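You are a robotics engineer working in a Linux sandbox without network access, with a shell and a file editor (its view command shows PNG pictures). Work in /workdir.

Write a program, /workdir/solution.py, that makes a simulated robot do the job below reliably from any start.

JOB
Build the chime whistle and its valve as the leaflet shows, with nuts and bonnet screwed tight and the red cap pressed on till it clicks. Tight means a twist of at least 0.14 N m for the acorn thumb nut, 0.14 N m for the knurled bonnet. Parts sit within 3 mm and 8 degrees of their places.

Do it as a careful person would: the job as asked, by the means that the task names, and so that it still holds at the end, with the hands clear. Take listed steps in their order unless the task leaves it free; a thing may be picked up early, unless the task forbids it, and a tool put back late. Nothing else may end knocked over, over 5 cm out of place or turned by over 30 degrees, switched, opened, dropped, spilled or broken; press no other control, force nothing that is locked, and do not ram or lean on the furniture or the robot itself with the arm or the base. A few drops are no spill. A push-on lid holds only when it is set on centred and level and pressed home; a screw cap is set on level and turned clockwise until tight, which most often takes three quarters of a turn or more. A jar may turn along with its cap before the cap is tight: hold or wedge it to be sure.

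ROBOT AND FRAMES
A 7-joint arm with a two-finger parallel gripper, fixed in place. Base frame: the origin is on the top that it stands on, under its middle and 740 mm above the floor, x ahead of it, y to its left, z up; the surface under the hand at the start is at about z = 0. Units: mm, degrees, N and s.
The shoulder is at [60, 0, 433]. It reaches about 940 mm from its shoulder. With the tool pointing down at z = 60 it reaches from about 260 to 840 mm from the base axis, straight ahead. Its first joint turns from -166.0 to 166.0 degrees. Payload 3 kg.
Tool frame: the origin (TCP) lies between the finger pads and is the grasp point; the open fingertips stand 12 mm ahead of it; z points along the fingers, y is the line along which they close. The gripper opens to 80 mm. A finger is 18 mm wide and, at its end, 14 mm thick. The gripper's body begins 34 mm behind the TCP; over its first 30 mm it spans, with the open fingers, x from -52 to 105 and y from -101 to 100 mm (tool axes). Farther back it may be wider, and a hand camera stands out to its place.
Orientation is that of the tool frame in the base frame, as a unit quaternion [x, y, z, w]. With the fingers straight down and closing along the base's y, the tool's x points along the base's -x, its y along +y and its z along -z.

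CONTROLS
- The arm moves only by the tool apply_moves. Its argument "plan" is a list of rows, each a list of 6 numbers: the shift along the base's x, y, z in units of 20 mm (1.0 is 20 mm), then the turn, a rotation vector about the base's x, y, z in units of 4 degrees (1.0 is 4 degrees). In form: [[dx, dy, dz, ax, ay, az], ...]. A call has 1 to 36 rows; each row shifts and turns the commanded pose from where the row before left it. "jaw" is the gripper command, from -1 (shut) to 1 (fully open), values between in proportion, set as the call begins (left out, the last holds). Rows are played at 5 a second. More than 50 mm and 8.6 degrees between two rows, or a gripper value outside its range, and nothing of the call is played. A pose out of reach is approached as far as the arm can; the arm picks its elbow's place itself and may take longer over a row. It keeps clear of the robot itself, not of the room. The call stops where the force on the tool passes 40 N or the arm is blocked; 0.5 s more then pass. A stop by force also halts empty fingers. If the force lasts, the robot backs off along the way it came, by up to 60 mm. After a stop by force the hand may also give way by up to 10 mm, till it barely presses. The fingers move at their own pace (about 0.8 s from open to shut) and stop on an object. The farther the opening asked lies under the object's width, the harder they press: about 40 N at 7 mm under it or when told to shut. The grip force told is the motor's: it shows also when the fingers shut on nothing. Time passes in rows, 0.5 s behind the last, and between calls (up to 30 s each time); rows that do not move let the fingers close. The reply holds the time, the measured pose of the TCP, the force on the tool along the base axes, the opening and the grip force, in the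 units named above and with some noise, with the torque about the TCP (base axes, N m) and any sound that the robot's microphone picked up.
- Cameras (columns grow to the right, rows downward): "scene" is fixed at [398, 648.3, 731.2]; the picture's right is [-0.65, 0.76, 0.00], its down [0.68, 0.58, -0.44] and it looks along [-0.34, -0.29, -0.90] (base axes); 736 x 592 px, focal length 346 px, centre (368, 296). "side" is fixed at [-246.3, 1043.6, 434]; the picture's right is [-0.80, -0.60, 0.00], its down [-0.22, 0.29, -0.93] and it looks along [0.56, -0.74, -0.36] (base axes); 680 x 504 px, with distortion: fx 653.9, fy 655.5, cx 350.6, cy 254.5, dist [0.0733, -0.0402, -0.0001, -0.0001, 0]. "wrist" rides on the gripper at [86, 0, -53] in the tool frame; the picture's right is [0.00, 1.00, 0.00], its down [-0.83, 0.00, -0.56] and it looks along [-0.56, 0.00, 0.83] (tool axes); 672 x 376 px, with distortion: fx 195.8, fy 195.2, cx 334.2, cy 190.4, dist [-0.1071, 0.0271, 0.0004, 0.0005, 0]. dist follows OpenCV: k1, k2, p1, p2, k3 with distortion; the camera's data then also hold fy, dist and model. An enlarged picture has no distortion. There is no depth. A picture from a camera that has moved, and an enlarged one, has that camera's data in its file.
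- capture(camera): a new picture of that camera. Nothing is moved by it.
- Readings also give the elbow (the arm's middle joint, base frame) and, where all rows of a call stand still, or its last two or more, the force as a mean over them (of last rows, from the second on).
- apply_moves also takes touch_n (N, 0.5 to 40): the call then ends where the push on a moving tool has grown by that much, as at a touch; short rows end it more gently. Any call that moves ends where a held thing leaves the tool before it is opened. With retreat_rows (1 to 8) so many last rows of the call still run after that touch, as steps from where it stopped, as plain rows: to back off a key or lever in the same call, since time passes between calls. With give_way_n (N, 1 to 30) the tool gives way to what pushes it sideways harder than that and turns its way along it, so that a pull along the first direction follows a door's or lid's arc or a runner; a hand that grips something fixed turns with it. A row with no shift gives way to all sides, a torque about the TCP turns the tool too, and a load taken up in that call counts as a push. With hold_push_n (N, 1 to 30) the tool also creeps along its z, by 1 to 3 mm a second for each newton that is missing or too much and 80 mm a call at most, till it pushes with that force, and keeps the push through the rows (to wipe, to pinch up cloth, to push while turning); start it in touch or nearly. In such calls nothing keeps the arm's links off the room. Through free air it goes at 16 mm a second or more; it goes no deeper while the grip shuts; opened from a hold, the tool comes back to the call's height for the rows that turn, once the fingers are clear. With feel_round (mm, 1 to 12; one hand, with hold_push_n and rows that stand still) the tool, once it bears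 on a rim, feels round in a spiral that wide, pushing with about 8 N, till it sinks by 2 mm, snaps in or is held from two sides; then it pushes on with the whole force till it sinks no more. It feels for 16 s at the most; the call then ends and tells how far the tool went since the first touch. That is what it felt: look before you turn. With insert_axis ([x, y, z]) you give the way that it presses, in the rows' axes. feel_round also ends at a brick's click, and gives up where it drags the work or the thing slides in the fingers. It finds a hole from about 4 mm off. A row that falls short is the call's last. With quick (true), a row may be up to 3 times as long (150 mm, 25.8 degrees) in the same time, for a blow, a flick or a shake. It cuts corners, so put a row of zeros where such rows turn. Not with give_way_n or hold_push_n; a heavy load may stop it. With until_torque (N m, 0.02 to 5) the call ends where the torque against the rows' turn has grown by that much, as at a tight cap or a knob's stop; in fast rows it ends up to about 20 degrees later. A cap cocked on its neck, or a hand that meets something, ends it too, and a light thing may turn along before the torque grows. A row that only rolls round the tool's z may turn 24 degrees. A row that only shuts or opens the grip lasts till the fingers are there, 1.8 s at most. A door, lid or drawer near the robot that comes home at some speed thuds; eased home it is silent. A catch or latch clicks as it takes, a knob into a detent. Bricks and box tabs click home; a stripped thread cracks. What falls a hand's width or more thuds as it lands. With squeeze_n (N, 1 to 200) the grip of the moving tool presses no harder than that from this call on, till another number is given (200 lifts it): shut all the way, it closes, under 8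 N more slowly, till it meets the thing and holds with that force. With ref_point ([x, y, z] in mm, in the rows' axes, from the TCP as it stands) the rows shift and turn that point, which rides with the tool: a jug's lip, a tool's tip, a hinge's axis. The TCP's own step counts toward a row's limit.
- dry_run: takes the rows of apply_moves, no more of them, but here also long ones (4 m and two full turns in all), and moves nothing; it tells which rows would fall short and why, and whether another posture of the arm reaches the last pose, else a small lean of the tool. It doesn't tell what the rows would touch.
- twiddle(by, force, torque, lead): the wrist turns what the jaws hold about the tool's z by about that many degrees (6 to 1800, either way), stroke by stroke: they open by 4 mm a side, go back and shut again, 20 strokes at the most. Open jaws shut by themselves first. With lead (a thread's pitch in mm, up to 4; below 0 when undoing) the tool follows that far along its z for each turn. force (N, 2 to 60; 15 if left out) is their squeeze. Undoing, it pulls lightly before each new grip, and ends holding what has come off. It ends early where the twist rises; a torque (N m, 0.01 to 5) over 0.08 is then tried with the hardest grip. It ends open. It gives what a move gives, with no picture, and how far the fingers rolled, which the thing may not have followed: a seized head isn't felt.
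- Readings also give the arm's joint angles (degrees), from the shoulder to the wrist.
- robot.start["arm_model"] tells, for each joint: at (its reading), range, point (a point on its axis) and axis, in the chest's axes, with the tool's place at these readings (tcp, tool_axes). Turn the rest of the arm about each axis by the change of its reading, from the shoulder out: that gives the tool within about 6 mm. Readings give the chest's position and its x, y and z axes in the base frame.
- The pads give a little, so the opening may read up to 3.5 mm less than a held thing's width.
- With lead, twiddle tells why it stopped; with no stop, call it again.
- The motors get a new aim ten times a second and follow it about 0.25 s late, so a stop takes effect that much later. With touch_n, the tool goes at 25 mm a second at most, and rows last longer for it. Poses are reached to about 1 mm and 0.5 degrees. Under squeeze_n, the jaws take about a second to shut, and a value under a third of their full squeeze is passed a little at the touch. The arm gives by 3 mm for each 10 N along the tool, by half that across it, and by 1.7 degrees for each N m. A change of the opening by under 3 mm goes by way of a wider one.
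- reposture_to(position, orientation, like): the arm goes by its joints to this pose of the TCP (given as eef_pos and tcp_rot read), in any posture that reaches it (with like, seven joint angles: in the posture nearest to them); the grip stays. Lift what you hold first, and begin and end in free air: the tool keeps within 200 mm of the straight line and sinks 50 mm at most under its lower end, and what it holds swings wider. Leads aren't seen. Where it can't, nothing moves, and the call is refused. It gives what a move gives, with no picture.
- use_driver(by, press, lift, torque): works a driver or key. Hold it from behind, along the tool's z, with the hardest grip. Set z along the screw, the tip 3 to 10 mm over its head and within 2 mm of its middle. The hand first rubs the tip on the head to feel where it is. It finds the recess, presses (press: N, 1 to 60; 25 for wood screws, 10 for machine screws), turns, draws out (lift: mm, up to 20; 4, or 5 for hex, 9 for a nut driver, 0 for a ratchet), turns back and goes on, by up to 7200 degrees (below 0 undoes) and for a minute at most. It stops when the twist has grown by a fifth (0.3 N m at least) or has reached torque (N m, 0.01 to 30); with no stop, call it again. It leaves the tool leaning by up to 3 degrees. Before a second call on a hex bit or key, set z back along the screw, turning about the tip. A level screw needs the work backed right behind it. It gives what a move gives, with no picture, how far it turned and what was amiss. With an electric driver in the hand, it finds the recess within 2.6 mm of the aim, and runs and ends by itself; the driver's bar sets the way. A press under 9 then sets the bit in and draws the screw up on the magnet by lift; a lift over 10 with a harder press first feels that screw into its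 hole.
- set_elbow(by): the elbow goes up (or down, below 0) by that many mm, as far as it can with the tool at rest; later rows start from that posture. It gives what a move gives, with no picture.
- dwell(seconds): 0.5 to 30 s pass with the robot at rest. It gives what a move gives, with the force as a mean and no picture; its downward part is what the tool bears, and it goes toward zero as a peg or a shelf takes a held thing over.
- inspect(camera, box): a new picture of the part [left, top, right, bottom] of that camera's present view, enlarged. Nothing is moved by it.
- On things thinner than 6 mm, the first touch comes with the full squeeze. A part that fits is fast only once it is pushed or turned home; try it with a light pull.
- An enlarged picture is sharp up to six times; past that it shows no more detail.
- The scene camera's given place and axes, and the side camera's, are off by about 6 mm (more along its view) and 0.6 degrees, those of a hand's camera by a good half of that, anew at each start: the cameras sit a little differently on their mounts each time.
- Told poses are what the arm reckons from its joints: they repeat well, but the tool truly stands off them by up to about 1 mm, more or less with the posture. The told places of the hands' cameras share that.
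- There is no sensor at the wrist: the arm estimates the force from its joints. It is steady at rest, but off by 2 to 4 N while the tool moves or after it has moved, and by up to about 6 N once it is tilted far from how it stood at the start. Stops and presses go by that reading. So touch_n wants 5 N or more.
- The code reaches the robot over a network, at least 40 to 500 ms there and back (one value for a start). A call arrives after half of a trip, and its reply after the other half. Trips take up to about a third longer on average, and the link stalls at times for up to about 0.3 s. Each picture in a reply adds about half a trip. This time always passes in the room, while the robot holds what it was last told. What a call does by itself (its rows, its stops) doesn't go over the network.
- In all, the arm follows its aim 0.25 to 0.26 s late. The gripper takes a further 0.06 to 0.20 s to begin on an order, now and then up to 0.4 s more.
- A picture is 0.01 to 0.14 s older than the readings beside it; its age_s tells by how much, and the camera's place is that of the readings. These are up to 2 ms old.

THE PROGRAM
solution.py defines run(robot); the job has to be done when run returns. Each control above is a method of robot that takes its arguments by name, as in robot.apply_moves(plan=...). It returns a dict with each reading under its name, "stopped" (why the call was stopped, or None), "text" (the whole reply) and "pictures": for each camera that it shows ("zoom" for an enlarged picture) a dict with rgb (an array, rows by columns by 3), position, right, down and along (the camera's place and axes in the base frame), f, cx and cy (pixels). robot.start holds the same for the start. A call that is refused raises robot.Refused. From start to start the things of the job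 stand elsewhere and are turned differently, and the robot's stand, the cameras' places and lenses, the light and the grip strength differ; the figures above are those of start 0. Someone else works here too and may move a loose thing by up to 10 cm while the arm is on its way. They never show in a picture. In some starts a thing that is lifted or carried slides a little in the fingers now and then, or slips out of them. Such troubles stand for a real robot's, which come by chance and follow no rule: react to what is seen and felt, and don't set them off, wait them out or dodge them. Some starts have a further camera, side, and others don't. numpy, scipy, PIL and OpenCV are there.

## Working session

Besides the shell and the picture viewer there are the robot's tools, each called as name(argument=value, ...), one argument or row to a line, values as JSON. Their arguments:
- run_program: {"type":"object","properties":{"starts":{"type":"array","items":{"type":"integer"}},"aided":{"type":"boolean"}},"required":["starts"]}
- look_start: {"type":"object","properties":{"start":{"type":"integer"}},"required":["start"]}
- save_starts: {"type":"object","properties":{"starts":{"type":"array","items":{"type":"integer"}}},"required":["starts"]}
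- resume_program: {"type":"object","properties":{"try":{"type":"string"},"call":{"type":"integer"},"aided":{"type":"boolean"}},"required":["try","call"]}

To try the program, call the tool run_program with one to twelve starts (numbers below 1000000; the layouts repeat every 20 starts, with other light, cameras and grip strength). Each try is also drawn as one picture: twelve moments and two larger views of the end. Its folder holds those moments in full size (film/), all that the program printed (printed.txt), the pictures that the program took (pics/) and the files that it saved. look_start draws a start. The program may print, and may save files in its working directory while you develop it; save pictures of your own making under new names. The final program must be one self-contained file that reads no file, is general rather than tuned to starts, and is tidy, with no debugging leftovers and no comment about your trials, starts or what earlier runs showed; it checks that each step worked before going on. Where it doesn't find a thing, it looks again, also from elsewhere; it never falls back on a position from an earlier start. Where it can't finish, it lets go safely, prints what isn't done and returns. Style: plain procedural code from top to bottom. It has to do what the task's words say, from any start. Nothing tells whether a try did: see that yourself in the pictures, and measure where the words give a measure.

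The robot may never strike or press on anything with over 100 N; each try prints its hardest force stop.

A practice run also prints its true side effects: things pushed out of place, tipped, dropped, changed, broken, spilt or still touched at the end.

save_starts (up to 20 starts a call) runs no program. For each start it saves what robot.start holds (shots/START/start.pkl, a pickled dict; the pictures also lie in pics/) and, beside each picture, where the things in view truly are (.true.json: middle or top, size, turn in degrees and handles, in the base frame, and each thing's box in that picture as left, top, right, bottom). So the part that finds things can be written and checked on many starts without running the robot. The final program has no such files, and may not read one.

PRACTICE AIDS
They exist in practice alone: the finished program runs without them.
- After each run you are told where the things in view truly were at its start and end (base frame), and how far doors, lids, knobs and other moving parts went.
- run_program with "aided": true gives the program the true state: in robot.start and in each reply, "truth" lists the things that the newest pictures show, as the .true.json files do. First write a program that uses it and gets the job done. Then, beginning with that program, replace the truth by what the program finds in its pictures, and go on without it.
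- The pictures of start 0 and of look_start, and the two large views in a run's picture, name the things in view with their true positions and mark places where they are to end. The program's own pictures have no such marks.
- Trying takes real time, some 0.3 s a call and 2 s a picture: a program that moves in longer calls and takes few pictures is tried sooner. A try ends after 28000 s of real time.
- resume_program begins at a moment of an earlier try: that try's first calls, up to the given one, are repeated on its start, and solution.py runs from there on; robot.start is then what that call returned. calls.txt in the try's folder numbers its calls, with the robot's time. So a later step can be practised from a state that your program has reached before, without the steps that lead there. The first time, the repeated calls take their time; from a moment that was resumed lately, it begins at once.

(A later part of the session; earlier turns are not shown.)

View /tmp/a.png

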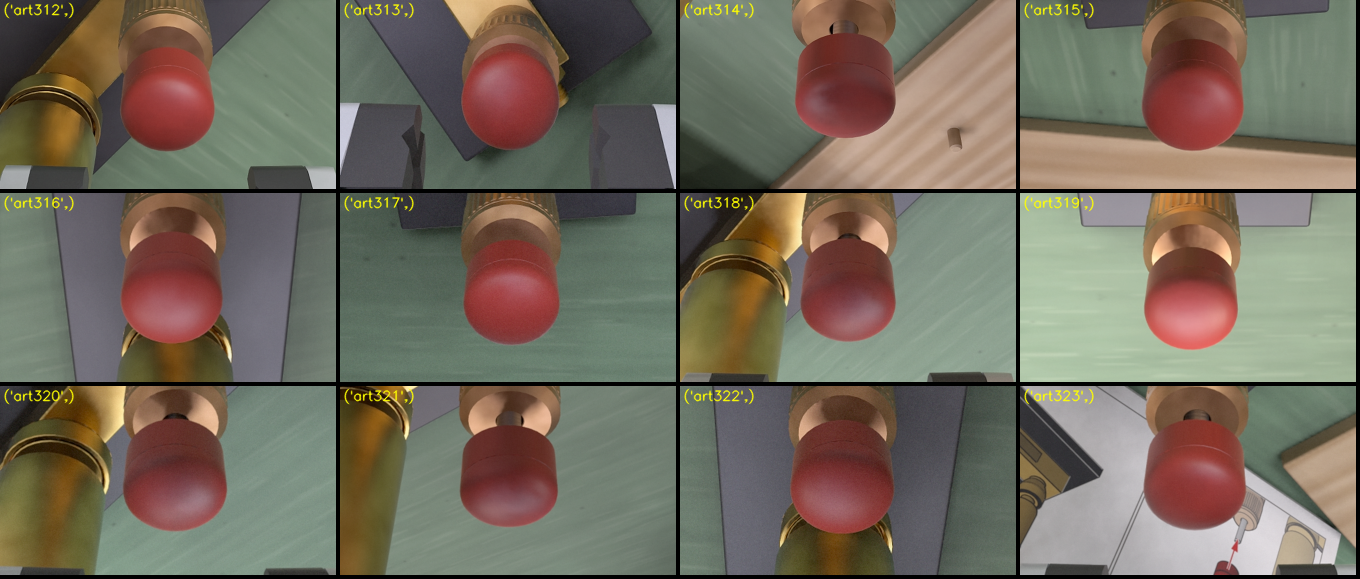

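```bash
cd /workdir; for s in 314 316 317 319; do echo == $s; grep -n -i -B4 -A3 "force on the tool\|passed 40\|stopped.*force" runs/033_start$s/trace.txt | cut -c1-210 | head -30; done; grep -n thud runs/033_start320/trace.txt | cut -c1-220
```

```text
== 314
279-272 inspect box=[322, 134, 362, 174] ->
280-273 apply_m plan=1x[-0.3  0.5  0.1  0.   0.   0. ] -> tim=463.9 eef=[331.6, 338.3, 197.0] for=[0.2, 1.7, -0.3] wri=[-0.28, -0.08, 0.22] ope=31.5 joi=[48.4, 18.6, 3.3, 130.1, -2.8, 58.2, -181.2]
281-274 apply_m plan=7x[  0.    0.  -73.1   0.    0.    0. ] -> tim=466.0 eef=[331.8, 338.0, 124.3] for=[1.1, 1.2, -1.0] wri=[-0.29, 0.13, 0.26] ope=31.5 joi=[47.7, 28.7, 3.7, 128.5, -4.3, 49.8, -180.1]
282-275 apply_m plan=4x[  0.    0.  -14.4   0.    0.    0. ] touch_n=12 -> tim=467.4 eef=[331.4, 337.5, 118.1] for=[-0.1, 1.3, -0.4] wri=[-0.24, 0.13, 0.2] ope=31.5 joi=[48.9, 29.6, 2.5, 128.4, -3.7, 49.0, -180
283:    TEXT stopped in row 3: the force on the tool changed by as much as was asked; the commanded pose now lies on the row's line, as far along as the tool got
284-276 apply_m plan=3x[0.9 1.3 5.8 0.  0.  0. ] -> tim=468.8 eef=[333.3, 339.2, 124.2] for=[-0.8, 1.9, -0.7] wri=[-0.23, 0.03, 0.16] ope=31.5 joi=[48.8, 28.9, 2.7, 128.1, -3.7, 49.9, -180.6]
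285-277 inspect box=[288, 158, 387, 315] ->
286-278 apply_m plan=4x[  0.    0.  -14.4   0.    0.    0. ] touch_n=12 -> tim=470.6 eef=[332.7, 339.3, 120.8] for=[-1.2, 1.3, -0.4] wri=[-0.22, 0.1, 0.37] ope=31.5 joi=[48.5, 29.4, 2.9, 128.0, -3.8, 49.6, -180
287:    TEXT stopped in row 3: the force on the tool changed by as much as was asked; the commanded pose now lies on the row's line, as far along as the tool got
288-279 apply_m plan=3x[-1.8 -2.6  3.1  0.   0.   0. ] -> tim=471.9 eef=[330.9, 336.9, 123.1] for=[0.6, 2.0, -1.3] wri=[-0.17, 0.23, 0.22] ope=31.5 joi=[48.5, 28.7, 3.0, 128.8, -3.9, 49.5, -180.4]
289-280 inspect box=[288, 158, 387, 315] ->
290-281 apply_m plan=4x[  0.    0.  -14.4   0.    0.    0. ] touch_n=12 -> tim=473.8 eef=[331.1, 336.9, 109.2] for=[0.1, 2.1, -0.8] wri=[-0.32, 0.05, 0.4] ope=31.5 joi=[48.3, 30.8, 3.1, 128.1, -4.2, 48.0, -180.
--
335-324 inspect box=[318, 177, 358, 217] ->
336-325 apply_m plan=1x[ -2.  -18.3   0.3   0.    0.    0. ] -> tim=540.2 eef=[329.9, 392.6, 153.2] for=[-0.6, 1.8, -0.8] wri=[-0.28, 0.12, 0.18] ope=18.7 joi=[53.8, 22.4, 2.2, 134.9, -10.9, 31.7, -19.4]
337-326 apply_m plan=4x[  0.    0.  -18.3   0.    0.    0. ] -> tim=541.7 eef=[329.4, 392.4, 134.9] for=[-0.2, 0.5, 0.3] wri=[-0.21, 0.03, 0.14] ope=18.7 joi=[54.0, 25.3, 1.8, 134.2, -11.6, 29.7, -18.7]
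338-327 apply_m plan=3x[ 0.   0.  -8.5  0.   0.   0. ] touch_n=12 -> tim=543.1 eef=[329.9, 392.8, 130.3] for=[0.1, 0.2, 0.6] wri=[-0.35, 0.06, 0.16] ope=18.7 joi=[53.9, 26.0, 1.8, 133.9, -11.8, 29.2, -18.6]
339:    TEXT stopped in row 3: the force on the tool changed by as much as was asked; the commanded pose now lies on the row's line, as far along as the tool got
340-328 apply_m plan=1x[ 0.2  0.1 -1.2  0.   0.   0.2] -> tim=544.0 eef=[329.9, 392.8, 130.2] for=[-0.5, -0.5, 3.2] wri=[-0.36, 0.06, 0.16] ope=18.7 joi=[53.9, 26.0, 1.8, 133.9, -11.8, 29.2, -18.6]
341-329 apply_m plan=24x[   0.6   -3.1    0.     0.     0.  -185. ] -> tim=549.6 eef=[330.1, 391.4, 129.5] for=[-2.4, 3.7, 3.6] wri=[-0.04, 0.21, 0.03] ope=18.7 joi=[72.0, 26.3, -9.0, 139.7, 58.2, 8.1, 106.4]
342-330 apply_m plan=1x[0. 0. 0. 0. 0. 0.] jaw=-0.3 -> tim=551.2 eef=[330.0, 391.4, 129.5] for=[0.6, 0.0, 0.5] wri=[-0.08, 0.23, 0.09] ope=27.8 joi=[72.2, 26.4, -9.1, 139.7, 58.0, 8.1, 106.7]
--
402-387 inspect box=[322, 200, 362, 240] ->
403-388 apply_m plan=1x[ 0.1  0.5 -0.4  0.   0.   0. ] -> tim=684.0 eef=[330.6, 336.3, 164.3] for=[-0.8, -0.2, -1.0] wri=[-0.08, 0.02, 0.13] ope=19.0 joi=[46.8, 14.6, 3.7, 149.4, -2.8, 16.2, -182.1]
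404-389 apply_m plan=3x[  0.    0.  -17.6   0.    0.    0. ] -> tim=685.4 eef=[330.2, 335.9, 147.2] for=[-0.1, -0.4, -0.5] wri=[-0.03, 0.08, 0.08] ope=19.0 joi=[47.0, 17.7, 3.4, 148.9, -3.7, 13.6, -181.4]
405-390 apply_m plan=3x[ 0.   0.  -8.5  0.   0.   0. ] touch_n=12 -> tim=686.8 eef=[330.5, 337.1, 141.4] for=[-0.5, -1.2, 0.6] wri=[0.04, 0.02, 0.22] ope=19.0 joi=[46.8, 18.9, 3.5, 148.5, -4.0, 12.8, -181.2]
406:    TEXT stopped in row 3: the force on the tool changed by as much as was asked; the commanded pose now lies on the row's line, as far along as the tool got
407-391 apply_m plan=1x[-0.1  0.8 -1.2  0.  -0.   0.1] -> tim=687.7 eef=[330.5, 337.1, 141.4] for=[0.9, -4.1, 2.9] wri=[0.02, -0.02, 0.25] ope=18.7 joi=[46.9, 18.9, 3.4, 148.5, -4.0, 12.8, -181.1]
408-392 apply_m plan=25x[  -0.5    0.5    0.     0.     0.  -200. ] -> tim=693.5 eef=[329.4, 336.0, 140.8] for=[-4.8, -6.5, 5.1] wri=[-0.04, 0.12, 0.07] ope=18.7 joi=[93.2, 24.3, -33.6, 145.8, 43.1, 18.8, -15.2
409-393 apply_m plan=1x[0. 0. 0. 0. 0. 0.] jaw=-0.3 -> tim=695.3 eef=[329.4, 336.0, 140.7] for=[0.1, -0.4, -0.2] wri=[0.07, 0.11, 0.05] ope=27.8 joi=[93.1, 24.3, -33.5, 145.8, 43.1, 18.7, -15.2]
== 316
316-305 inspect box=[318, 207, 358, 247] ->
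317-306 apply_m plan=1x[ 0.6 -0.1  0.   0.   0.   0. ] -> tim=548.8 eef=[374.1, 112.9, 151.2] for=[2.1, -2.1, -1.5] wri=[0.35, 0.2, 0.1] ope=18.5 joi=[4.4, 8.9, 10.8, 165.7, -16.8, 5.9, -9.5]
318-307 apply_m plan=4x[  0.   0. -18.   0.   0.   0.] -> tim=550.3 eef=[374.3, 113.2, 133.0] for=[0.4, -1.2, -1.3] wri=[0.28, 0.13, 0.09] ope=18.5 joi=[10.4, 13.6, 3.7, 164.3, -21.8, 2.4, -5.5]
319-308 apply_m plan=3x[ 0.   0.  -8.5  0.   0.   0. ] touch_n=12 -> tim=551.6 eef=[374.5, 112.8, 127.1] for=[3.0, -1.1, -1.4] wri=[0.34, 0.37, 0.09] ope=18.7 joi=[11.9, 15.2, 1.9, 163.8, -22.6, 1.2, -4.9]
320:    TEXT stopped in row 3: the force on the tool changed by as much as was asked; the commanded pose now lies on the row's line, as far along as the tool got
321-309 apply_m plan=1x[ 0.1 -0.3 -1.2  0.  -0.   0.2] -> tim=552.5 eef=[374.5, 112.8, 127.1] for=[2.3, -1.5, 2.6] wri=[0.33, 0.39, 0.1] ope=18.7 joi=[11.9, 15.2, 1.9, 163.8, -22.6, 1.2, -4.9]
322-310 apply_m plan=14x[   0.6    0.2    0.     0.     0.  -110. ] -> tim=556.1 eef=[374.6, 112.8, 126.8] for=[0.0, 0.5, 3.1] wri=[0.22, 0.15, 0.09] ope=18.7 joi=[28.5, 15.4, -1.9, 163.5, 26.9, 1.2, 68.3]
323-311 apply_m plan=1x[0. 0. 0. 0. 0. 0.] jaw=-0.3 -> tim=557.8 eef=[374.5, 112.8, 126.7] for=[2.3, -1.0, -0.6] wri=[0.17, 0.21, 0.11] ope=28.6 joi=[28.6, 15.4, -1.9, 163.5, 27.0, 1.1, 68.4]
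--
380-365 inspect box=[320, 205, 360, 245] ->
381-366 apply_m plan=1x[-0.6 -0.5  0.1  0.   0.   0. ] -> tim=683.0 eef=[402.3, 64.2, 165.3] for=[3.5, -1.8, -0.3] wri=[0.31, 0.45, 0.09] ope=19.0 joi=[2.2, 6.4, 7.3, 164.5, -4.1, 8.9, -27.7]
382-367 apply_m plan=4x[  0.    0.  -18.1   0.    0.    0. ] -> tim=684.5 eef=[402.2, 64.7, 147.3] for=[2.3, -0.6, 0.6] wri=[0.22, 0.33, 0.09] ope=19.0 joi=[4.1, 10.8, 4.6, 163.6, -7.2, 5.4, -25.4]
383-368 apply_m plan=3x[ 0.   0.  -8.5  0.   0.   0. ] touch_n=12 -> tim=685.8 eef=[402.4, 64.6, 141.7] for=[2.8, -2.1, 0.2] wri=[0.51, 0.2, 0.09] ope=19.0 joi=[4.9, 12.2, 3.6, 163.2, -7.9, 4.3, -24.8]
384:    TEXT stopped in row 3: the force on the tool changed by as much as was asked; the commanded pose now lies on the row's line, as far along as the tool got
385-369 apply_m plan=1x[ 0.1 -0.1 -1.2 -0.   0.  -0.2] -> tim=686.8 eef=[402.4, 64.6, 141.7] for=[0.9, -2.0, 4.8] wri=[0.45, 0.22, 0.08] ope=19.0 joi=[4.9, 12.2, 3.6, 163.2, -7.9, 4.3, -24.8]
386-370 apply_m plan=17x[  -0.1    0.1    0.     0.     0.  -130. ] -> tim=690.9 eef=[402.8, 65.6, 141.1] for=[0.5, 1.7, 4.2] wri=[0.2, 0.19, 0.07] ope=19.0 joi=[36.2, 13.7, -16.8, 161.3, 33.7, 6.9, 75.0]
387-371 apply_m plan=1x[0. 0. 0. 0. 0. 0.] jaw=-0.3 -> tim=692.6 eef=[402.8, 65.6, 141.1] for=[0.8, -0.8, 0.7] wri=[0.08, 0.08, 0.09] ope=27.8 joi=[36.4, 13.7, -17.0, 161.3, 33.6, 6.9, 75.2]
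--
410-394 apply_m plan=13x[  0.    0.    0.8   0.    0.  273.6] jaw=-0.32 squeeze_n=200 -> tim=764.3 eef=[403.0, 65.5, 133.7] for=[1.1, -1.0, -0.3] wri=[0.18, 0.1, -0.07] ope=26.8 joi=[7.4, 14.1, 1.5, 162.5, -7.7
411-395 apply_m plan=13x[   0.     0.    -0.8    0.     0.  -273.6] jaw=-1 squeeze_n=34 -> tim=768.0 eef=[402.7, 64.8, 132.9] for=[0.3, -0.3, 2.3] wri=[0.15, 0.07, 0.06] ope=19.0 joi=[63.7, 21.6, -38.1, 156.6, 
412-396 apply_m plan=13x[  0.    0.    0.8   0.    0.  273.6] jaw=-0.32 squeeze_n=200 -> tim=771.5 eef=[402.6, 65.4, 134.0] for=[1.9, -0.1, -0.6] wri=[0.11, 0.22, -0.04] ope=27.0 joi=[7.8, 14.0, 1.4, 162.6, -6.
413-397 apply_m plan=13x[   0.     0.    -0.8    0.     0.  -273.6] jaw=-1 squeeze_n=34 -> tim=774.1 eef=[402.8, 65.2, 133.9] for=[1.3, 0.3, -0.7] wri=[0.14, 0.18, 0.02] ope=19.0 joi=[34.6, 15.5, -14.4, 160.2, 
414:    TEXT stops so far: 1, the hardest at 40 N | stopped in row 9: the force on the tool passed its limit at 40 N (the readings are from after the stop); the commanded pose is now the measured one
415-398 apply_m plan=1x[0. 0. 0. 0. 0. 0.] jaw=-0.32 squeeze_n=200 -> tim=775.4 eef=[402.6, 65.2, 133.5] for=[0.4, -1.1, -0.8] wri=[0.16, 0.1, 0.11] ope=27.0 joi=[34.4, 15.5, -14.2, 160.2, 38.6, 6.3, -91.7]
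416-    TEXT stops so far: 1, the hardest at 40 N
417-399 apply_m plan=1x[-0.2 -0.   0.1 -0.  -0.3  0.4] -> tim=776.3 eef=[402.7, 65.3, 133.5] for=[0.3, -1.0, 0.2] wri=[0.16, 0.1, 0.11] ope=27.0 joi=[34.9, 15.6, -14.4, 160.4, 38.2, 5.7, -91.6]
--
715-    TEXT stops so far: 1, the hardest at 40 N
716-563 apply_m plan=3x[  0.   0. -11.   0.   0.   0.] touch_n=12 -> tim=1079.2 eef=[466.6, -44.0, 104.1] for=[2.4, 1.1, 0.9] wri=[-0.07, 0.09, 0.16] ope=25.2 joi=[-5.7, 29.4, -0.2, 132.6, -1.1, 45.0, -0.8]
717-    TEXT stops so far: 1, the hardest at 40 N
== 317
110-108 inspect box=[321, 168, 361, 209] ->
111-109 apply_m plan=1x[10.4 17.6 -0.3 -0.4  0.4  0. ] -> tim=168.3 eef=[216.5, 383.3, 181.2] for=[0.8, -0.5, -0.8] wri=[0.15, 0.26, 0.23] ope=36.4 joi=[66.9, 9.7, 0.8, 152.8, 1.2, 18.2, -173.5]
112-110 apply_m plan=3x[  0.    0.  -16.6   0.    0.    0. ] -> tim=169.4 eef=[216.5, 383.4, 164.9] for=[0.0, -2.1, -1.1] wri=[0.26, 0.1, 0.16] ope=36.4 joi=[66.7, 12.8, 1.1, 152.4, 1.0, 15.5, -173.3]
113-111 apply_m plan=12x[  0.    0.  -52.2   0.    0.    0. ] touch_n=12 -> tim=170.8 eef=[216.5, 381.9, 156.9] for=[3.1, -3.9, -1.3] wri=[0.12, 0.16, 0.03] ope=36.4 joi=[66.3, 14.3, 1.3, 152.2, 0.6, 14.3, -173
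114:    TEXT stopped in row 4: the force on the tool changed by as much as was asked; the commanded pose now lies on the row's line, as far along as the tool got
115-112 apply_m plan=3x[0.8 1.4 8.  0.  0.  0. ] -> tim=171.9 eef=[217.2, 385.1, 165.4] for=[0.4, -1.3, -1.4] wri=[0.29, 0.01, -0.02] ope=36.4 joi=[66.2, 12.9, 1.5, 152.0, 0.6, 15.7, -173.0]
116-113 inspect box=[284, 225, 390, 313] ->
117-114 apply_m plan=12x[  0.    0.  -52.2   0.    0.    0. ] touch_n=12 -> tim=173.3 eef=[217.3, 385.3, 159.3] for=[0.2, -0.8, -1.2] wri=[0.03, 0.13, 0.06] ope=36.4 joi=[65.9, 14.1, 1.7, 151.7, 0.3, 14.9, -172
118:    TEXT stopped in row 3: the force on the tool changed by as much as was asked; the commanded pose now lies on the row's line, as far along as the tool got
119-115 apply_m plan=3x[-1.6 -2.8  5.6  0.   0.   0. ] -> tim=174.5 eef=[215.2, 381.7, 164.9] for=[0.5, -1.1, -2.4] wri=[0.08, 0.15, 0.08] ope=36.4 joi=[65.7, 12.6, 1.9, 152.7, 0.3, 15.4, -172.7]
120-116 inspect box=[285, 226, 390, 313] ->
121-117 apply_m plan=12x[  0.    0.  -52.2   0.    0.    0. ] touch_n=12 -> tim=177.6 eef=[216.3, 381.8, 113.4] for=[4.2, -1.5, -0.8] wri=[-0.03, 0.17, 0.1] ope=36.4 joi=[65.7, 22.8, 1.5, 150.3, -1.5, 7.6, -171
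--
266-256 inspect box=[322, 152, 362, 192] ->
267-257 apply_m plan=1x[ 8.9 15.6 -0.4  0.   0.   0. ] -> tim=351.6 eef=[215.6, 381.1, 218.7] for=[-0.1, -0.9, -1.5] wri=[0.2, -0.1, 0.16] ope=37.7 joi=[64.1, 2.4, 3.6, 154.2, -0.1, 23.4, -172.5]
268-258 apply_m plan=7x[  0.    0.  -86.6   0.    0.    0. ] -> tim=353.6 eef=[215.5, 381.0, 132.3] for=[0.2, -0.6, -1.3] wri=[0.06, -0.03, 0.04] ope=37.7 joi=[66.7, 18.9, 0.8, 151.9, -1.0, 9.2, -171.8]
269-259 apply_m plan=4x[  0.   0. -14.   0.   0.   0.] touch_n=12 -> tim=354.7 eef=[215.8, 380.8, 127.3] for=[0.0, 0.4, -1.9] wri=[-0.11, 0.17, 0.16] ope=37.7 joi=[66.5, 19.9, 0.9, 151.6, -1.4, 8.4, -171.6]
270:    TEXT stopped in row 3: the force on the tool changed by as much as was asked; the commanded pose now lies on the row's line, as far along as the tool got
271-260 apply_m plan=3x[0.8 1.4 4.9 0.  0.  0. ] -> tim=355.9 eef=[216.2, 382.6, 132.5] for=[0.5, 0.5, -1.7] wri=[0.19, 0.07, 0.12] ope=37.7 joi=[66.4, 19.0, 1.0, 151.5, -1.4, 9.4, -171.5]
272-261 inspect box=[278, 171, 396, 339] ->
273-262 apply_m plan=4x[  0.   0. -14.   0.   0.   0.] touch_n=12 -> tim=357.2 eef=[216.3, 382.4, 129.2] for=[0.3, -1.6, 0.2] wri=[0.13, 0.1, 0.08] ope=37.7 joi=[66.2, 19.7, 1.1, 151.4, -1.7, 8.9, -171.3]
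274:    TEXT stopped in row 2: the force on the tool changed by as much as was asked; the commanded pose now lies on the row's line, as far along as the tool got
275-263 apply_m plan=3x[-1.6 -2.8  3.   0.   0.   0. ] -> tim=358.3 eef=[214.7, 380.1, 132.4] for=[-0.1, 0.3, -1.2] wri=[0.12, 0.11, 0.18] ope=37.7 joi=[66.2, 18.8, 1.2, 152.1, -1.8, 9.1, -171.1]
276-264 inspect box=[278, 171, 396, 339] ->
277-265 apply_m plan=4x[  0.   0. -14.   0.   0.   0.] touch_n=12 -> tim=359.9 eef=[215.2, 380.0, 118.2] for=[5.5, -0.7, 0.5] wri=[0.1, 0.17, 0.14] ope=37.7 joi=[66.1, 21.7, 1.1, 151.2, -2.2, 7.0, -170.8]
--
299-286 inspect box=[316, 203, 356, 243] ->
300-287 apply_m plan=1x[ 0.3  0.5 -0.2  0.   0.   0. ] -> tim=385.6 eef=[97.8, 370.2, 150.8] for=[1.7, -1.1, -0.2] wri=[0.12, 0.13, 0.17] ope=18.6 joi=[80.8, 11.9, 2.5, 159.5, -3.7, 8.7, -93.3]
301-288 apply_m plan=3x[  0.    0.  -17.8   0.    0.    0. ] -> tim=386.8 eef=[97.8, 370.5, 133.0] for=[0.7, -0.2, -0.7] wri=[0.19, 0.13, -0.06] ope=18.6 joi=[81.5, 15.8, 1.6, 158.6, -4.9, 5.7, -92.5]
302-289 apply_m plan=3x[ 0.   0.  -8.5  0.   0.   0. ] touch_n=12 -> tim=388.0 eef=[97.8, 370.6, 127.5] for=[0.9, -0.2, -0.5] wri=[-0.04, 0.14, 0.06] ope=18.6 joi=[81.6, 17.1, 1.3, 158.3, -5.2, 4.7, -92.2]
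== 319
301-292 inspect box=[311, 204, 351, 244] ->
302-293 apply_m plan=1x[-0.1  0.3  0.1  0.   0.   0. ] -> tim=509.9 eef=[329.3, 364.2, 151.7] for=[0.0, 1.5, 0.2] wri=[-0.16, -0.07, 0.23] ope=19.0 joi=[51.1, 18.9, 1.9, 145.1, -3.1, 16.1, -29.2]
303-294 apply_m plan=4x[  0.    0.  -18.1   0.    0.    0. ] -> tim=511.5 eef=[329.6, 364.3, 134.0] for=[0.5, 0.2, -0.4] wri=[-0.08, -0.01, 0.04] ope=19.0 joi=[51.3, 22.0, 1.6, 144.3, -3.6, 13.8, -28.9]
304-295 apply_m plan=3x[ 0.   0.  -8.5  0.   0.   0. ] touch_n=12 -> tim=512.9 eef=[328.8, 364.5, 128.0] for=[-0.5, -0.8, 1.6] wri=[0.16, -0.1, 0.16] ope=18.9 joi=[51.3, 23.1, 1.7, 144.1, -3.7, 13.0, -28.7]
305:    TEXT stopped in row 3: the force on the tool changed by as much as was asked; the commanded pose now lies on the row's line, as far along as the tool got
306-296 apply_m plan=1x[-0.3  0.2 -1.2 -0.   0.   0. ] -> tim=513.9 eef=[328.8, 364.5, 128.0] for=[-1.1, -1.9, 3.7] wri=[0.15, -0.08, 0.15] ope=18.9 joi=[51.3, 23.1, 1.7, 144.1, -3.7, 13.0, -28.7]
307-297 apply_m plan=17x[  -0.2   -0.     0.     0.     0.  -135. ] -> tim=518.1 eef=[329.1, 363.9, 127.7] for=[0.3, -4.1, 3.8] wri=[-0.2, -0.1, 0.14] ope=18.9 joi=[81.3, 25.8, -21.6, 142.3, 34.7, 16.5, 77.9]
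308-298 apply_m plan=1x[0. 0. 0. 0. 0. 0.] jaw=-0.3 -> tim=520.0 eef=[329.0, 363.9, 127.7] for=[-1.0, 0.7, -0.3] wri=[-0.12, -0.11, 0.14] ope=27.9 joi=[81.3, 25.8, -21.5, 142.3, 34.8, 16.4, 77.9]
--
367-354 inspect box=[312, 203, 352, 243] ->
368-355 apply_m plan=1x[ 0.4  0.6 -0.1  0.   0.   0. ] -> tim=660.5 eef=[273.3, 364.5, 164.5] for=[-0.4, 1.3, -0.1] wri=[-0.22, -0.06, 0.11] ope=18.3 joi=[54.7, 13.6, 4.2, 151.1, -5.1, 15.6, -186.4]
369-356 apply_m plan=3x[  0.    0.  -17.9   0.    0.    0. ] -> tim=662.0 eef=[273.1, 364.3, 146.8] for=[-0.3, 0.6, 0.5] wri=[-0.13, -0.05, 0.17] ope=18.5 joi=[57.0, 17.0, 1.9, 150.5, -4.3, 12.8, -187.0]
370-357 apply_m plan=3x[ 0.   0.  -8.5  0.   0.   0. ] touch_n=12 -> tim=663.4 eef=[272.7, 364.0, 141.2] for=[-0.1, 0.1, -0.4] wri=[-0.01, -0.12, 0.16] ope=18.3 joi=[57.1, 18.0, 1.8, 150.3, -4.7, 12.0, -186.6]
371:    TEXT stopped in row 3: the force on the tool changed by as much as was asked; the commanded pose now lies on the row's line, as far along as the tool got
372-358 apply_m plan=1x[-0.6 -0.4 -1.2 -0.   0.  -0.1] -> tim=664.5 eef=[272.7, 364.0, 141.2] for=[0.7, 2.8, 1.2] wri=[-0.03, -0.11, 0.17] ope=18.3 joi=[57.1, 18.0, 1.8, 150.4, -4.7, 11.8, -186.6]
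373-359 apply_m plan=25x[   0.3    0.4    0.     0.     0.  -200. ] -> tim=670.3 eef=[272.7, 363.7, 140.8] for=[-0.8, 0.1, 4.2] wri=[-0.04, -0.06, 0.2] ope=18.5 joi=[99.9, 22.9, -31.6, 147.6, 45.1, 16.9, -23.2]
374-360 apply_m plan=1x[0. 0. 0. 0. 0. 0.] jaw=-0.3 -> tim=671.7 eef=[272.0, 364.2, 139.8] for=[-0.1, 0.7, 0.8] wri=[-0.06, -0.07, 0.17] ope=28.6 joi=[99.8, 23.0, -31.3, 147.6, 45.4, 16.8, -23.3]
--
395-381 apply_m plan=13x[  0.    0.    0.8   0.    0.  273.6] jaw=-0.32 squeeze_n=200 -> tim=736.8 eef=[273.2, 364.3, 133.7] for=[0.2, 0.3, 0.4] wri=[-0.12, -0.03, 0.08] ope=27.4 joi=[56.3, 19.5, 2.5, 150.1, -4
396-382 apply_m plan=13x[   0.     0.    -0.8    0.     0.  -273.6] jaw=-1 squeeze_n=34 -> tim=740.7 eef=[272.6, 364.1, 133.0] for=[-3.8, -2.9, 0.7] wri=[0.01, 0.05, 0.09] ope=18.6 joi=[115.1, 30.9, -44.5, 144.
397-383 apply_m plan=13x[  0.    0.    0.8   0.    0.  273.6] jaw=-0.32 squeeze_n=200 -> tim=744.9 eef=[273.4, 364.6, 133.8] for=[0.0, 0.9, 0.7] wri=[-0.18, -0.04, 0.11] ope=27.6 joi=[58.5, 19.5, 0.8, 150.0, -2
398-384 apply_m plan=13x[   0.     0.    -0.8    0.     0.  -273.6] jaw=-1 squeeze_n=34 -> tim=747.5 eef=[273.7, 363.7, 134.2] for=[-0.7, 1.2, 1.0] wri=[-0.18, -0.09, 0.07] ope=19.0 joi=[79.1, 20.5, -14.4, 149.
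399:    TEXT stops so far: 1, the hardest at 40 N | stopped in row 7: the force on the tool passed its limit at 40 N (the readings are from after the stop); the commanded pose is now the measured one
400-385 apply_m plan=1x[0. 0. 0. 0. 0. 0.] jaw=-0.32 squeeze_n=200 -> tim=748.9 eef=[273.7, 363.7, 134.2] for=[-0.1, 1.1, -0.3] wri=[-0.14, 0.03, 0.11] ope=27.0 joi=[79.0, 20.5, -14.4, 149.1, 24.9, 12.3, -122.0
401-    TEXT stops so far: 1, the hardest at 40 N
402-386 apply_m plan=1x[-0.4  0.8 -0.2  0.1 -0.1  0.1] -> tim=749.9 eef=[273.1, 364.6, 134.1] for=[-0.2, 0.4, 0.8] wri=[-0.01, -0.04, 0.01] ope=27.0 joi=[78.6, 20.5, -13.8, 149.2, 25.4, 11.6, -122.3]
--
463-    TEXT stops so far: 1, the hardest at 40 N
464-420 apply_m plan=4x[  0.    0.  -18.2   0.    0.    0. ] -> tim=811.6 eef=[211.1, 363.8, 160.6] for=[-0.4, 0.4, -0.1] wri=[-0.11, -0.07, 0.2] ope=18.6 joi=[65.2, 11.7, 1.9, 156.1, -1.8, 12.3, -181.4]
465-    TEXT stops so far: 1, the hardest at 40 N
397:    TEXT heard: thud | stopped: the held thing left the tool; the commanded pose is now the measured one
418:    TEXT heard: thud
```

```bash
cd /workdir; sed -n 700,1130p core.py
```

```text
def strain(postures):
    """How awkward postures are: twisted, near a joint's stop or nearly stretched out."""
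    slack = np.minimum(postures - LIMITS[:, 0], LIMITS[:, 1] - postures)
    return (np.abs(postures[:, 2]) / 40 + np.abs(postures[:, 4]) / 70 + ((np.maximum(8 - slack, 0) / 5.5) ** 2).sum(1)
            + (np.maximum(48 - postures[:, 3], 0) / 7) ** 2 + np.maximum(np.abs(postures[:, 0]) - 115, 0) / 10)


def posture_after(room, posture, p, R):
    """The posture that a straight move ends in; None if the arm cannot make it or does not stay clear."""
    postures = track(posture, p, R)
    return None if postures is None or arm_clearance(room, postures[::-4]).min() < 0 else postures[-1]


def posture_for(room, p, R, near, weight=0.002, onward=()):
    """The easiest posture that keeps the arm clear, and its cost; or None. With places onward, the tool
    must be able to go on to them in straight moves, and the posture given is that at the last of them."""
    postures = inverse(p, R)
    if len(postures) == 0 or len(onward) and len(inverse(onward[-1], R)) == 0:
        return None
    cost = strain(postures) + weight * np.abs(postures - near).sum(1)
    for _ in range(7):
        first, least = postures[cost.argmin()], cost.min()
        posture = first if arm_clearance(room, first[None])[0] > 0 else None
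        for place in onward:
            posture = posture if posture is None else posture_after(room, posture, place, R)
        if posture is not None:
            return posture, least + max(0, np.diff(strain(np.array([first, posture])))[0]) / 2
        other = np.abs(postures - first).max(1) > 18
        postures, cost = postures[other], cost[other]
        if len(cost) == 0:
            break
    return None


# ---------------------------------------------------------------- finding the big things

def disc(size):
    return cv2.getStructuringElement(cv2.MORPH_ELLIPSE, (size, size))


def on_map(layer, spots):
    return sample(layer, (spots[..., :2] - MAP[0, 0]) / MAP_STEP)


def from_above(cell, views, colour, z):
    """A map of one material at height z, put together from several pictures."""
    points = np.dstack([MAP, np.full(MAP.shape[:2], float(z))])
    total, weights = 0.4e-4, 1e-4
    for view in views:
        pixels = project(view, points)
        weight = (sample(uncovered(view), pixels) > 0.99) * (600 / np.linalg.norm(points - view['p'], axis=2)) ** 6
        total, weights = total + weight * sample(colours(cell, view)[colour], pixels), weights + weight
    return (total / weights).astype(np.float32)


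def best_place(patches, yaws, allowed):
    """The pose (x, y, yaw) at which rectangular patches, each with its own map, add up to most."""
    count = int(max(np.hypot(*np.abs(box).max(0)) for _, box in patches) / MAP_STEP) + 1
    offsets = MAP_STEP * np.dstack(np.meshgrid(*[np.arange(-count, count + 1)] * 2))
    crop = tuple(slice(max(0, index.min() - count), index.max() + count) for index in np.nonzero(allowed))
    best = (-np.inf, None)
    for yaw in yaws:
        local, kernels = offsets @ turn(2, yaw)[:2, :2], {}
        for layer, (low, high) in patches:
            inside = np.all((local > low) & (local < high), 2).astype(np.float32)
            kernels[id(layer)] = layer, kernels.get(id(layer), (0, 0))[1] + inside / (inside.sum() * len(patches))
        score = allowed[crop] * sum(cv2.filter2D(layer[crop], -1, kernel, borderType=cv2.BORDER_CONSTANT) for layer, kernel in kernels.values())
        if score.max() > best[0]:
            best = score.max(), np.append(MAP[crop].reshape(-1, 2)[score.argmax()], yaw)
    return best


def strips(half_x, half_y, inner, outer):
    """Four strips along the sides of a rectangle, from inner to outer mm outside it."""
    return [np.array(box) * side for side in (1, -1) for box in (
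        [(half_x + inner, -half_y), (half_x + outer, half_y)][::side], [(-half_x, half_y + inner), (half_x, half_y + outer)][::side])]


def near(place, reach):
    return np.linalg.norm(MAP - place[:2], axis=2) < reach


def fit_leaflet(views, pose, spans):
    points, tangents = (column @ turn(1, LEAFLET_LEAN).T for column in box_edges(*LEAFLET, 8))

    def model(view, values):
        return placed(values, points), tangents @ turn(2, values[2]).T, lambda other: project(view, placed(other, points))
    return fit_edges(views, model, pose, [10, 10, 3], spans)[0]


def paper_contrast(cell, views, pose):
    """How much more paper there is just inside the leaflet's border than just outside it."""
    border = box_edges(*LEAFLET, 8)[0]
    outward = np.isclose(border, LEAFLET[1]) * 1.0 - np.isclose(border, LEAFLET[0])
    inside, outside = (placed(pose, (border + step * outward) @ turn(1, LEAFLET_LEAN).T) for step in (-5, 7))
    total = 0
    for view in views:
        pixels = project(view, np.array([inside, outside]))
        paper = sample(colours(cell, view)['paper'], pixels)
        total += np.dot(paper[0] - paper[1], sample(uncovered(view), pixels).min(0))
    return total


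def fit_board(views, pose, prior, spans):
    """Fits a board to its upper edges and, in enlarged pictures, to its lower ones too."""
    def model(view, values):
        points, tangents = box_edges(*BOARD, 5, relative(values, view['p']))
        use = points[:, 2] > (-1 if view['dist'] is None else 9)
        return placed(values, points[use]), tangents[use] @ turn(2, values[2]).T, lambda other: project(view, placed(other, points[use]))
    values, support, _ = fit_edges(views, model, pose, prior, spans)
    return values if support > 0.5 else pose


def find_manifold(cell, views, allowed, least):
    """The manifold's place, with its two ends not yet told apart; None if it is not in the pictures."""
    ground = from_above(cell, views, 'table', 0) + from_above(cell, views, 'wood', 10)
    plate, bar = from_above(cell, views, 'grey', PLATE[1, 2]), from_above(cell, views, 'brass', BAR[1, 2])
    patches = [(plate, box) for box in strips(*PLATE[1, :2], -20, -3)[1::2]] + [(bar, np.array([(-85, -11), (85, 11)]))] * 2
    score, pose = best_place(patches + [(ground, box) for box in strips(*PLATE[1, :2], 6, 22)], np.arange(0, 180, 5), allowed)
    return pose if score > least else None


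def find_furniture(cell, views):
    """Finds the leaflet on its easel, the wall behind it and the two boards."""
    table, wood, paper = (from_above(cell, views, *layer) for layer in (('table', 0), ('wood', BOARD[1, 2]), ('paper', 0)))
    ground, half = table + wood, LEAFLET[1, 1]
    patches = [(paper, np.array([(2, y), (22, y + half / 2)])) for y in np.arange(-2, 2) * half / 2]
    patches += [(ground, np.array([(-22, -half), (-3, half)]))] * 3
    patches += [(ground, np.array([(-5, y), (10, y + 25)])) for y in (-half - 35, half + 10)]
    away = heading(cell['manifold'] - SHOULDER)
    facing = [best_place(patches, [yaw], near(placed([*cell['manifold'][:2], yaw], [230, 0, 0]), 210)) for yaw in away + np.arange(-90, 91, 3)]
    score, pose = max(facing, key=lambda found: found[0])
    if score > 0.6:
        fits = [fit_leaflet(views, pose + turn(2, pose[2])[:, 1] * shift, [14, 10, 7, 5, 3, 2]) for shift in range(-60, 61, 20)]
        pose = cell['leaflet'] = max(fits, key=lambda fit: paper_contrast(cell, views, fit))
    patches = [(table, np.array([(-25, -520), (0, 520)])), (1 - ground, np.array([(0, -520), (25, 520)]))]
    behind = np.append(placed(pose, [WALL, 0, 0])[:2], pose[2])
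    wall = best_place(patches, pose[2] + np.arange(-12, 13), near(behind, 130))[1]
    cell['wall'] = behind if abs(relative(wall, behind)[0]) < 20 and abs(wall[2] - pose[2]) < 4 else wall
    top = cv2.morphologyEx((ground > 0.3).astype(np.uint8), cv2.MORPH_CLOSE, disc(25)) & near(cell['manifold'], 780)
    top &= np.abs(heading((MAP - SHOULDER[:2]).T).T + 22) < 132
    level = np.dstack([MAP, np.zeros(MAP.shape[:2])])
    sheet = relative(pose, level)
    top &= (relative(cell['wall'], level)[..., 0] < -15) & ((sheet[..., 0] < 10) | (np.abs(sheet[..., 1]) > half))
    cell['table'], cell['boards'] = (top & (box_distance(MAP, *STAND[:, :2]) > -40)).astype(np.float32), []
    allowed = near(cell['manifold'], 600)
    for _ in range(2):
        patches = [(wood, box) for box in strips(*BOARD[1, :2], -30, -2)] + [(table, box) for box in strips(*BOARD[1, :2], 2, 16)]
        score, pose = best_place(patches, np.arange(0, 180, 4), allowed)
        if score > 0.55:
            cell['boards'].append(pose)
            allowed &= ~near(pose, 220)


# ---------------------------------------------------------------- finding the parts

def platforms(cell):
    """The flat things that a part can rest on, apart from the table: the pose and the box of each."""
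    return [(board, BOARD) for board in cell['boards']] + [(cell['manifold'], PLATE)]


def ground_under(cell, points):
    return np.max([box[1, 2] * np.all(np.abs(relative(pose, points)[..., :2]) < box[1, :2], -1) for pose, box in platforms(cell)], 0)


def resting(name, spot, axis, ground):
    """A part with its middle over a spot and its lowest point on the ground."""
    shape = SHAPES[name]
    lowest_point = (shape['profile'][:, 1] * axis[2] - shape['profile'][:, 0] * np.hypot(*axis[:2])).min()
    return dict(name=name, axis=axis, foot=np.append(spot[:2] - axis[:2] * shape['height'] / 2, ground - lowest_point))


def propped(cell, part):
    """The axis and the lowest height that a lying part takes if it sinks as far as the edges under it allow."""
    tilts = SHAPES[part['name']]['rests'][0] + np.arange(-26, 27, 2)
    poses = [resting(part['name'], middle(part), axis, 0) for axis in pointing(heading(part['axis']), tilts)]
    lifts = [np.max(ground_under(cell, points) - points[:, 2]) for points in map(surface, poses)]
    k = np.argmin([middle(pose)[2] + lift for pose, lift in zip(poses, lifts)])
    return poses[k]['axis'], lifts[k]


def can_rest(cell, part, ground):
    """Whether a part's middle is over a platform, if it is on one, or else the part is clear of them all."""
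    points = surface(part) if ground == 0 else middle(part)[None] * [1, 1, 0] + 5 * UP
    inside = -min(box_distance(relative(pose, points), box[0] - 99 * UP, box[1] + 99 * UP * (ground > 0)).min() for pose, box in platforms(cell))
    return inside < 2 if ground == 0 else inside > -1


def stances(shape):
    """The directions that the axis of a part at rest can have."""
    axes = [UP] + [axis for tilt in shape['rests'] for axis in pointing(np.arange(0, 360, 15), tilt)]
    return axes + [-UP] * (shape['kind'] in ('chamber', 'bell', 'bonnet', 'cap'))


def bodies(part):
    """The convex pieces of a part, as points."""
    frame = frame_about(part['axis'])
    return [part['foot'] + ring @ frame.T for ring in SHAPES[part['name']]['rings']]


def tinted(cell, view):
    return (colours(cell, view)['brass'] + colours(cell, view)['red'] > 0.5).astype(np.float32)


def free_ground(cell, view):
    """A mask of the pixels that show neither the hand nor any of the big things. Brass or red that shows
    against a plain side of one of these is taken to stand before it."""
    plain = [box_edges(STAND[0] - 8, STAND[1] + 8, 40)[0], placed(cell['manifold'], corners(PLATE[0] - 2, PLATE[1] + 2))]
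    pieces = [corners(BAR[0] - 3, BAR[1] + (34, 3, 2))] + [foot + ring * [1.3, 1.3, 1.02] for shape, foot in FITTINGS for ring in shape['rings']]
    pieces += [body + 2 * unit(body - middle(part)) for part in cell['built'] for body in bodies(part)]
    coloured = [placed(cell['manifold'], piece) for piece in pieces]
    if cell['leaflet'] is not None:
        sheet = placed(cell['leaflet'], box_edges(LEAFLET[0] - 5, LEAFLET[1] + 5, 40)[0] @ turn(1, LEAFLET_LEAN).T)
        plain += [sheet] + [placed(cell['leaflet'], piece) for piece in (corners(*EASEL[0]) * [1, 1.01, 0], corners(*EASEL[1]))]
        coloured += [sheet] * int((relative(cell['leaflet'], view['p']) @ turn(1, LEAFLET_LEAN))[0] < 10)
    mask = np.ones_like(uncovered(view))
    for body in plain:
        paint(view, mask, body, 0)
    mask = np.maximum(mask, tinted(cell, view)) * uncovered(view)
    for body in coloured:
        paint(view, mask, body, 0)
    return mask


def flatten(cell, view):
    """What a picture shows, laid out on the table top at one millimetre a pixel."""
    height, width = view['rgb'].shape[:2]
    rim = at_height(view, np.array([(0, 0), (width, 0), (0, height), (width, height)]), 0)[:, :2]
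    centre = at_height(view, np.array([width, height]) / 2, 0)[:2]
    origin, end = np.maximum(rim.min(0), centre - 380) - 70, np.minimum(rim.max(0), centre + 380) + 70
    x, y = np.meshgrid(*[np.arange(a, b) for a, b in zip(origin, end)])
    pixels = project(view, np.dstack([x, y, 0 * x]))
    table, around = (on_map(layer, np.dstack([x, y])) > 0.5 for layer in (cell['table'], cv2.dilate(cell['table'], disc(41))))
    known = (sample(free_ground(cell, view), pixels) > 0.99) & (table | around & (sample(tinted(cell, view), pixels) > 0.99))
    flat = dict(view=view, origin=origin, known=known.astype(np.float32), parts=[])
    nearness = max(1, 0.77 * view['p'][2] / max(view['p'][2] - 82, 0.3 * view['p'][2]))
    foreign = cv2.blur(sample(colours(cell, view)['table'] + colours(cell, view)['wood'], pixels), (3, 3)) < 0.75
    for colour, (least, most) in COLOURS.items():
        mask = sample(colours(cell, view)[colour], pixels)
        stretch = (foreign if colour == 'steel' else mask > 0.2) | (colour != 'brass') & ~in_picture(view, pixels, 1)
        expanse = cv2.morphologyEx(stretch.astype(np.uint8), cv2.MORPH_OPEN, disc(int(most * nearness) | 1))
        mask *= 1 - cv2.dilate(expanse * in_picture(view, pixels, 1), disc(9))
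        flat[colour] = cv2.morphologyEx(mask * known, cv2.MORPH_CLOSE, disc(least + 2))
    flat['steel'] *= 1 - cv2.dilate(np.maximum(flat['brass'], flat['red']), disc(5))
    return flat


def silhouette(flat, part):
    """The patch of table that a part hides, as a small mask and the place of its corner."""
    eye = flat['view']['p']
    shadows = [eye[:2] + (body - eye)[:, :2] * eye[2] / (eye[2] - body[:, 2:]) - flat['origin'] for body in bodies(part)]
    corner = np.floor(np.vstack(shadows).min(0)).astype(int) - 5
    mask = np.zeros((np.vstack(shadows).max(0).astype(int) - corner + 7)[::-1].clip(1, 400), np.float32)
    for shadow in shadows:
        cv2.fillConvexPoly(mask, cv2.convexHull(np.rint((shadow - corner) * 8).astype(np.int32)), 1, cv2.LINE_8, 3)
    return mask, corner


def window(image, corner, size):
    """A piece of an image, with zeros where it reaches beyond the image."""
    return cv2.warpAffine(image, np.array([[1, 0, -corner[0]], [0, 1, -corner[1]]], float), (int(size[1]), int(size[0])))


def coverage(flat, part):
    """How much of a part's outline is in sight, is filled by its colour, and is overrun by it."""
    mask, corner = silhouette(flat, part)
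    colour, known = (window(flat[key], corner, mask.shape) for key in (SHAPES[part['name']]['colour'], 'known'))
    rim = (cv2.dilate(mask, np.ones((7, 7))) - cv2.dilate(mask, np.ones((3, 3)))) * known
    seen, filled = (mask * known).sum(), (mask * known * colour).sum() + 10 * SHAPES[part['name']]['filled']
    return seen / max(mask.sum(), 1), filled / (seen + 10), (rim * colour).sum() / (rim.sum() + 1)


def match_outline(cell, flat, colour, name, axis, spot, reach):
    """Shifts a part by up to reach mm to where its outline covers most of a colour."""
    part = resting(name, spot, axis, ground_under(cell, spot))
    mask, corner = silhouette(flat, part)
    gains = cv2.matchTemplate(window(colour, corner - reach, np.add(mask.shape, 2 * reach)), mask, cv2.TM_CCORR)
    shift = np.array(np.unravel_index(gains.argmax(), gains.shape)[::-1]) - reach
    return gains.max(), spot + np.append(shift, 0) * (1 - middle(part)[2] / flat['view']['p'][2])


def past(parts):
    """A test of which points can be seen past some parts."""
    return lambda view, points: ~np.any([behind_part(SHAPES[part['name']], part['foot'], part['axis'], points, view['p']) for part in parts], 0)


def fit_resting(flat, name, spot, axis, ground, spans, on_edge=False):
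    """Fits the place of a part at rest, and the direction of one that lies on its side or on an edge."""
    keep = past([other for other in flat['parts'] if 12 < np.linalg.norm((middle(other) - spot)[:2]) < 100])
    tilt, prior = angle_between(axis, UP), [3, 3, 10, 4]
    if abs(axis[2]) > 0.99:
        tilt, prior = 180 * (tilt > 90), [3, 3, 0.01, 0.01]
    elif not on_edge:
        tilt, prior[3] = min(SHAPES[name]['rests'], key=lambda rest: abs(rest - tilt)), SHAPES[name]['sway']

    def pose_of(values):
        part = resting(name, spot + np.append(values[:2], 0), pointing(heading(axis) + values[2], tilt + values[3]), ground)
        return part['foot'], part['axis']
    values, support, _ = fit_edges([flat['view']], part_model(SHAPES[name], pose_of), np.zeros(4), prior, spans, keep)
    foot, axis = pose_of(values)
    return dict(name=name, foot=foot, axis=axis, on_edge=on_edge), support


def ribs(view, part):
    """How much of a part's near side is crossed by edges, as the turns of a spring make them."""
    line = part['foot'] + np.linspace(0.15, 0.85, 80)[:, None] * SHAPES[part['name']]['height'] * part['axis']
    pixels = project(view, line + 3 * frame_about(part['axis'], view['p'] - part['foot'])[:, 0])
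    slope = sum(way * sample(gradient, pixels) for way, gradient in zip(unit(pixels[-1] - pixels[0]), gradients(view)))
    strength = (slope ** 2).sum(1)
    return np.mean(strength / (strength + (2 * EDGE_CONTRAST) ** 2))


def end_fits(view, part):
    """1 if a hollow part turns its mouth to the camera and its inside shows there, deep brown and darker
    than the rim; -1 if that shows where its closed end should be, else 0."""
    shape = SHAPES[part['name']]
    side = np.dot(unit(view['p'] - middle(part)), part['axis'])
    if shape['kind'] not in ('bell', 'bonnet') or abs(side) < 0.3:
        return 0

    def tone(shares):
        face = np.array([(share * shape['radius'] * x, share * shape['radius'] * y, shape['height'] * (side > 0)) for share in shares for x, y in CIRCLE])
        return np.log(np.median(sample(view['rgb'], project(view, part['foot'] + face @ frame_about(part['axis']).T)), 0) + 2)
    inner, rim = tone((0.4, 0.55, 0.7)), tone((0.93, 0.95))
    return -np.sign(side) * ramp(np.dot(inner, (2, -1, -1)) + np.mean(rim - inner), 2.6, 3.2)


def settle(cell, flat, name, axis, spot, spans=(2, 1.3, 0.8, 0.5, 0.4)):
    """Fits a resting part to a picture's edges; its merit tells how well it explains the picture."""
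    best, first = dict(merit=-1), resting(name, spot, axis, ground_under(cell, spot))
    ray = middle(first) - flat['view']['p']
    poses = [(axis, ground, False) for ground in {ground_under(cell, spot + 9 * np.append(way, 0)) for way in CIRCLE[::3]}]
    if abs(axis[2]) < 0.99 and SHAPES[name]['height'] > 28 and np.ptp(ground_under(cell, surface(first))) > 0:
        poses.append((*propped(cell, first), True))
    for way, ground, on_edge in poses:
        sunk = middle(resting(name, spot, way, ground))[2] - middle(first)[2]
        part, support = fit_resting(flat, name, spot + ray * sunk / ray[2], way, ground, spans, on_edge)
        seen, filled, overrun = coverage(flat, part)
        merit = min(support / SHAPES[name]['crisp'], max(support, 0.7)) * min(1, filled / SHAPES[name]['filled']) * (1 - overrun)
        merit *= (0.93 if on_edge else 1 if can_rest(cell, part, ground) else 0.75) * (1 if axis[2] > 0.99 else 0.92)
        merit *= (0.4 + 0.6 * on_map(cell['table'], middle(part))) * (1 + SHAPES[name]['ribbed'] * ramp(ribs(flat['view'], part), 0.35, 0.7))
        merit *= 1 + 0.2 * end_fits(flat['view'], part)
        if merit * min(1, seen + 0.15) > best['merit']:
            best = dict(part, merit=merit * min(1, seen + 0.15), likeness=merit, seen=seen)
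    return best


def identify(cell, flat, colour, blob):
    """The part that best explains a patch of one colour."""
    rows, columns = np.nonzero(blob)
    gains, eye = {}, flat['view']['p']
    centre = np.append(flat['origin'] + [columns.mean(), rows.mean()], 0)
    reach, guesses = int(min(max(np.ptp(rows), np.ptp(columns)) / 2, 45)) + 6, []
    for name, shape in SHAPES.items():
        if shape['colour'] == colour and any(step['name'] == name for step in STEPS[len(cell['built']):]):
            gains[name] = (flat[colour] - 0.45 * shape['filled']) * flat['known']
            for axis in stances(shape):
                spot = centre + (eye - centre) * middle(resting(name, centre, axis, ground_under(cell, centre)))[2] / eye[2]
                score, spot = match_outline(cell, flat, gains[name], name, axis, spot * [1, 1, 0], reach)
                guesses.append((score * (1.1 if axis[2] > 0.99 else 1), spot, name, axis))
    guesses.sort(key=lambda guess: -guess[0])
    tried, fits = [], []
    for score, spot, name, axis in guesses:
        sure = any(fit['merit'] > SURE + 0.1 for fit in fits)
        enough = len(tried) >= (8 if sure else 14) or score < (0.7 if sure else 0.3) * guesses[0][0]
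        if enough and (colour != 'steel' or any(name == other and abs(axis[2] - way[2]) < 0.5 for other, way in tried)):
            continue
        if all(name != other or np.dot(axis, way) < 0.8 or abs(axis[2] - way[2]) > 0.3 for other, way in tried):
            tried.append((name, axis))
            fits.append(settle(cell, flat, name, axis, match_outline(cell, flat, gains[name], name, axis, spot, 6)[1]))
    fits.sort(key=lambda fit: -fit['merit'])
    if colour == 'steel':
        for fit in {(fit['name'], fit['axis'][2] > 0.99): fit for fit in fits[::-1]}.values():
            shift = best_shift(flat['view'], *outline(SHAPES[fit['name']], fit['foot'], fit['axis'], eye), 10)
            spot = middle(fit) + shift - (middle(fit) - eye) * shift[2] / (middle(fit) - eye)[2]
            fits.append(settle(cell, flat, fit['name'], fit['axis'], spot * [1, 1, 0]))
    if fits and DOUBTFUL - 0.1 < fits[0]['merit'] < SURE + 0.1:
        fits += [settle(cell, flat, fit['name'], turn(2, angle) @ fit['axis'], middle(fit) * [1, 1, 0], WIDE_SPANS)
                 for fit in fits[:3] for angle in (0, -9, 9)[:1 if abs(fit['axis'][2]) > 0.99 else 3]]
    return max(fits, key=lambda fit: fit['merit'], default=dict(merit=0))


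def blobs(flat, colour):
    """The patches of one colour that nothing accounts for yet, the largest first."""
    mask = cv2.morphologyEx((flat[colour] * flat['known'] > 0.4).astype(np.uint8), cv2.MORPH_OPEN, disc(COLOURS[colour][0]))
    _, labels, stats, _ = cv2.connectedComponentsWithStats(mask)
    return [labels == k for k in 1 + np.argsort(-stats[1:, 4]) if stats[k, 4] > (30 if colour == 'steel' else 100)]


def account_for(flat, part):
    mask, corner = silhouette(flat, part)
    flat['known'] = flat['known'] * (1 - window(cv2.dilate(mask, np.ones((7, 7))), -corner, flat['known'].shape))
    flat['parts'] = flat['parts'] + [part]


def parts_in(cell, flat):
    """The parts in a picture that nothing accounts for yet."""
    found, before = [], dict(flat)
    for colour in COLOURS:
        for blob in blobs(flat, colour)[:8]:
            for _ in range(4):
                rest = [piece for piece in blobs(flat, colour) if (piece & blob).any()]
                part = identify(cell, flat, colour, rest[0]) if rest else dict(merit=0)
                if part['merit'] < DOUBTFUL:
                    break
                found.append(part)
                account_for(flat, part)
    for k, part in enumerate(found):
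        alone, later = dict(before), [other for other in found[k + 1:] if np.linalg.norm(middle(other) - middle(part)) < 90]
        if later and part['merit'] < SURE + 0.15:
            for other in found[:k] + later:
                account_for(alone, other)
            found[k] = max(part, settle(cell, alone, part['name'], part['axis'], middle(part) * [1, 1, 0]), key=lambda fit: fit['merit'])
    return found


# ---------------------------------------------------------------- moving and looking

class Trouble(Exception):
    """A step did not go as planned."""

class NoWay(Trouble):
    """No way was found for a move, and nothing has moved."""


SETBACKS = (Trouble, ValueError, cv2.error)  # the latter two where a picture shows nothing that can be fitted


def note(cell, reply):
    cell['p'], cell['R'] = np.array(reply['eef_pos'], float), Rotation.from_quat(reply['tcp_rot']).as_matrix()
```

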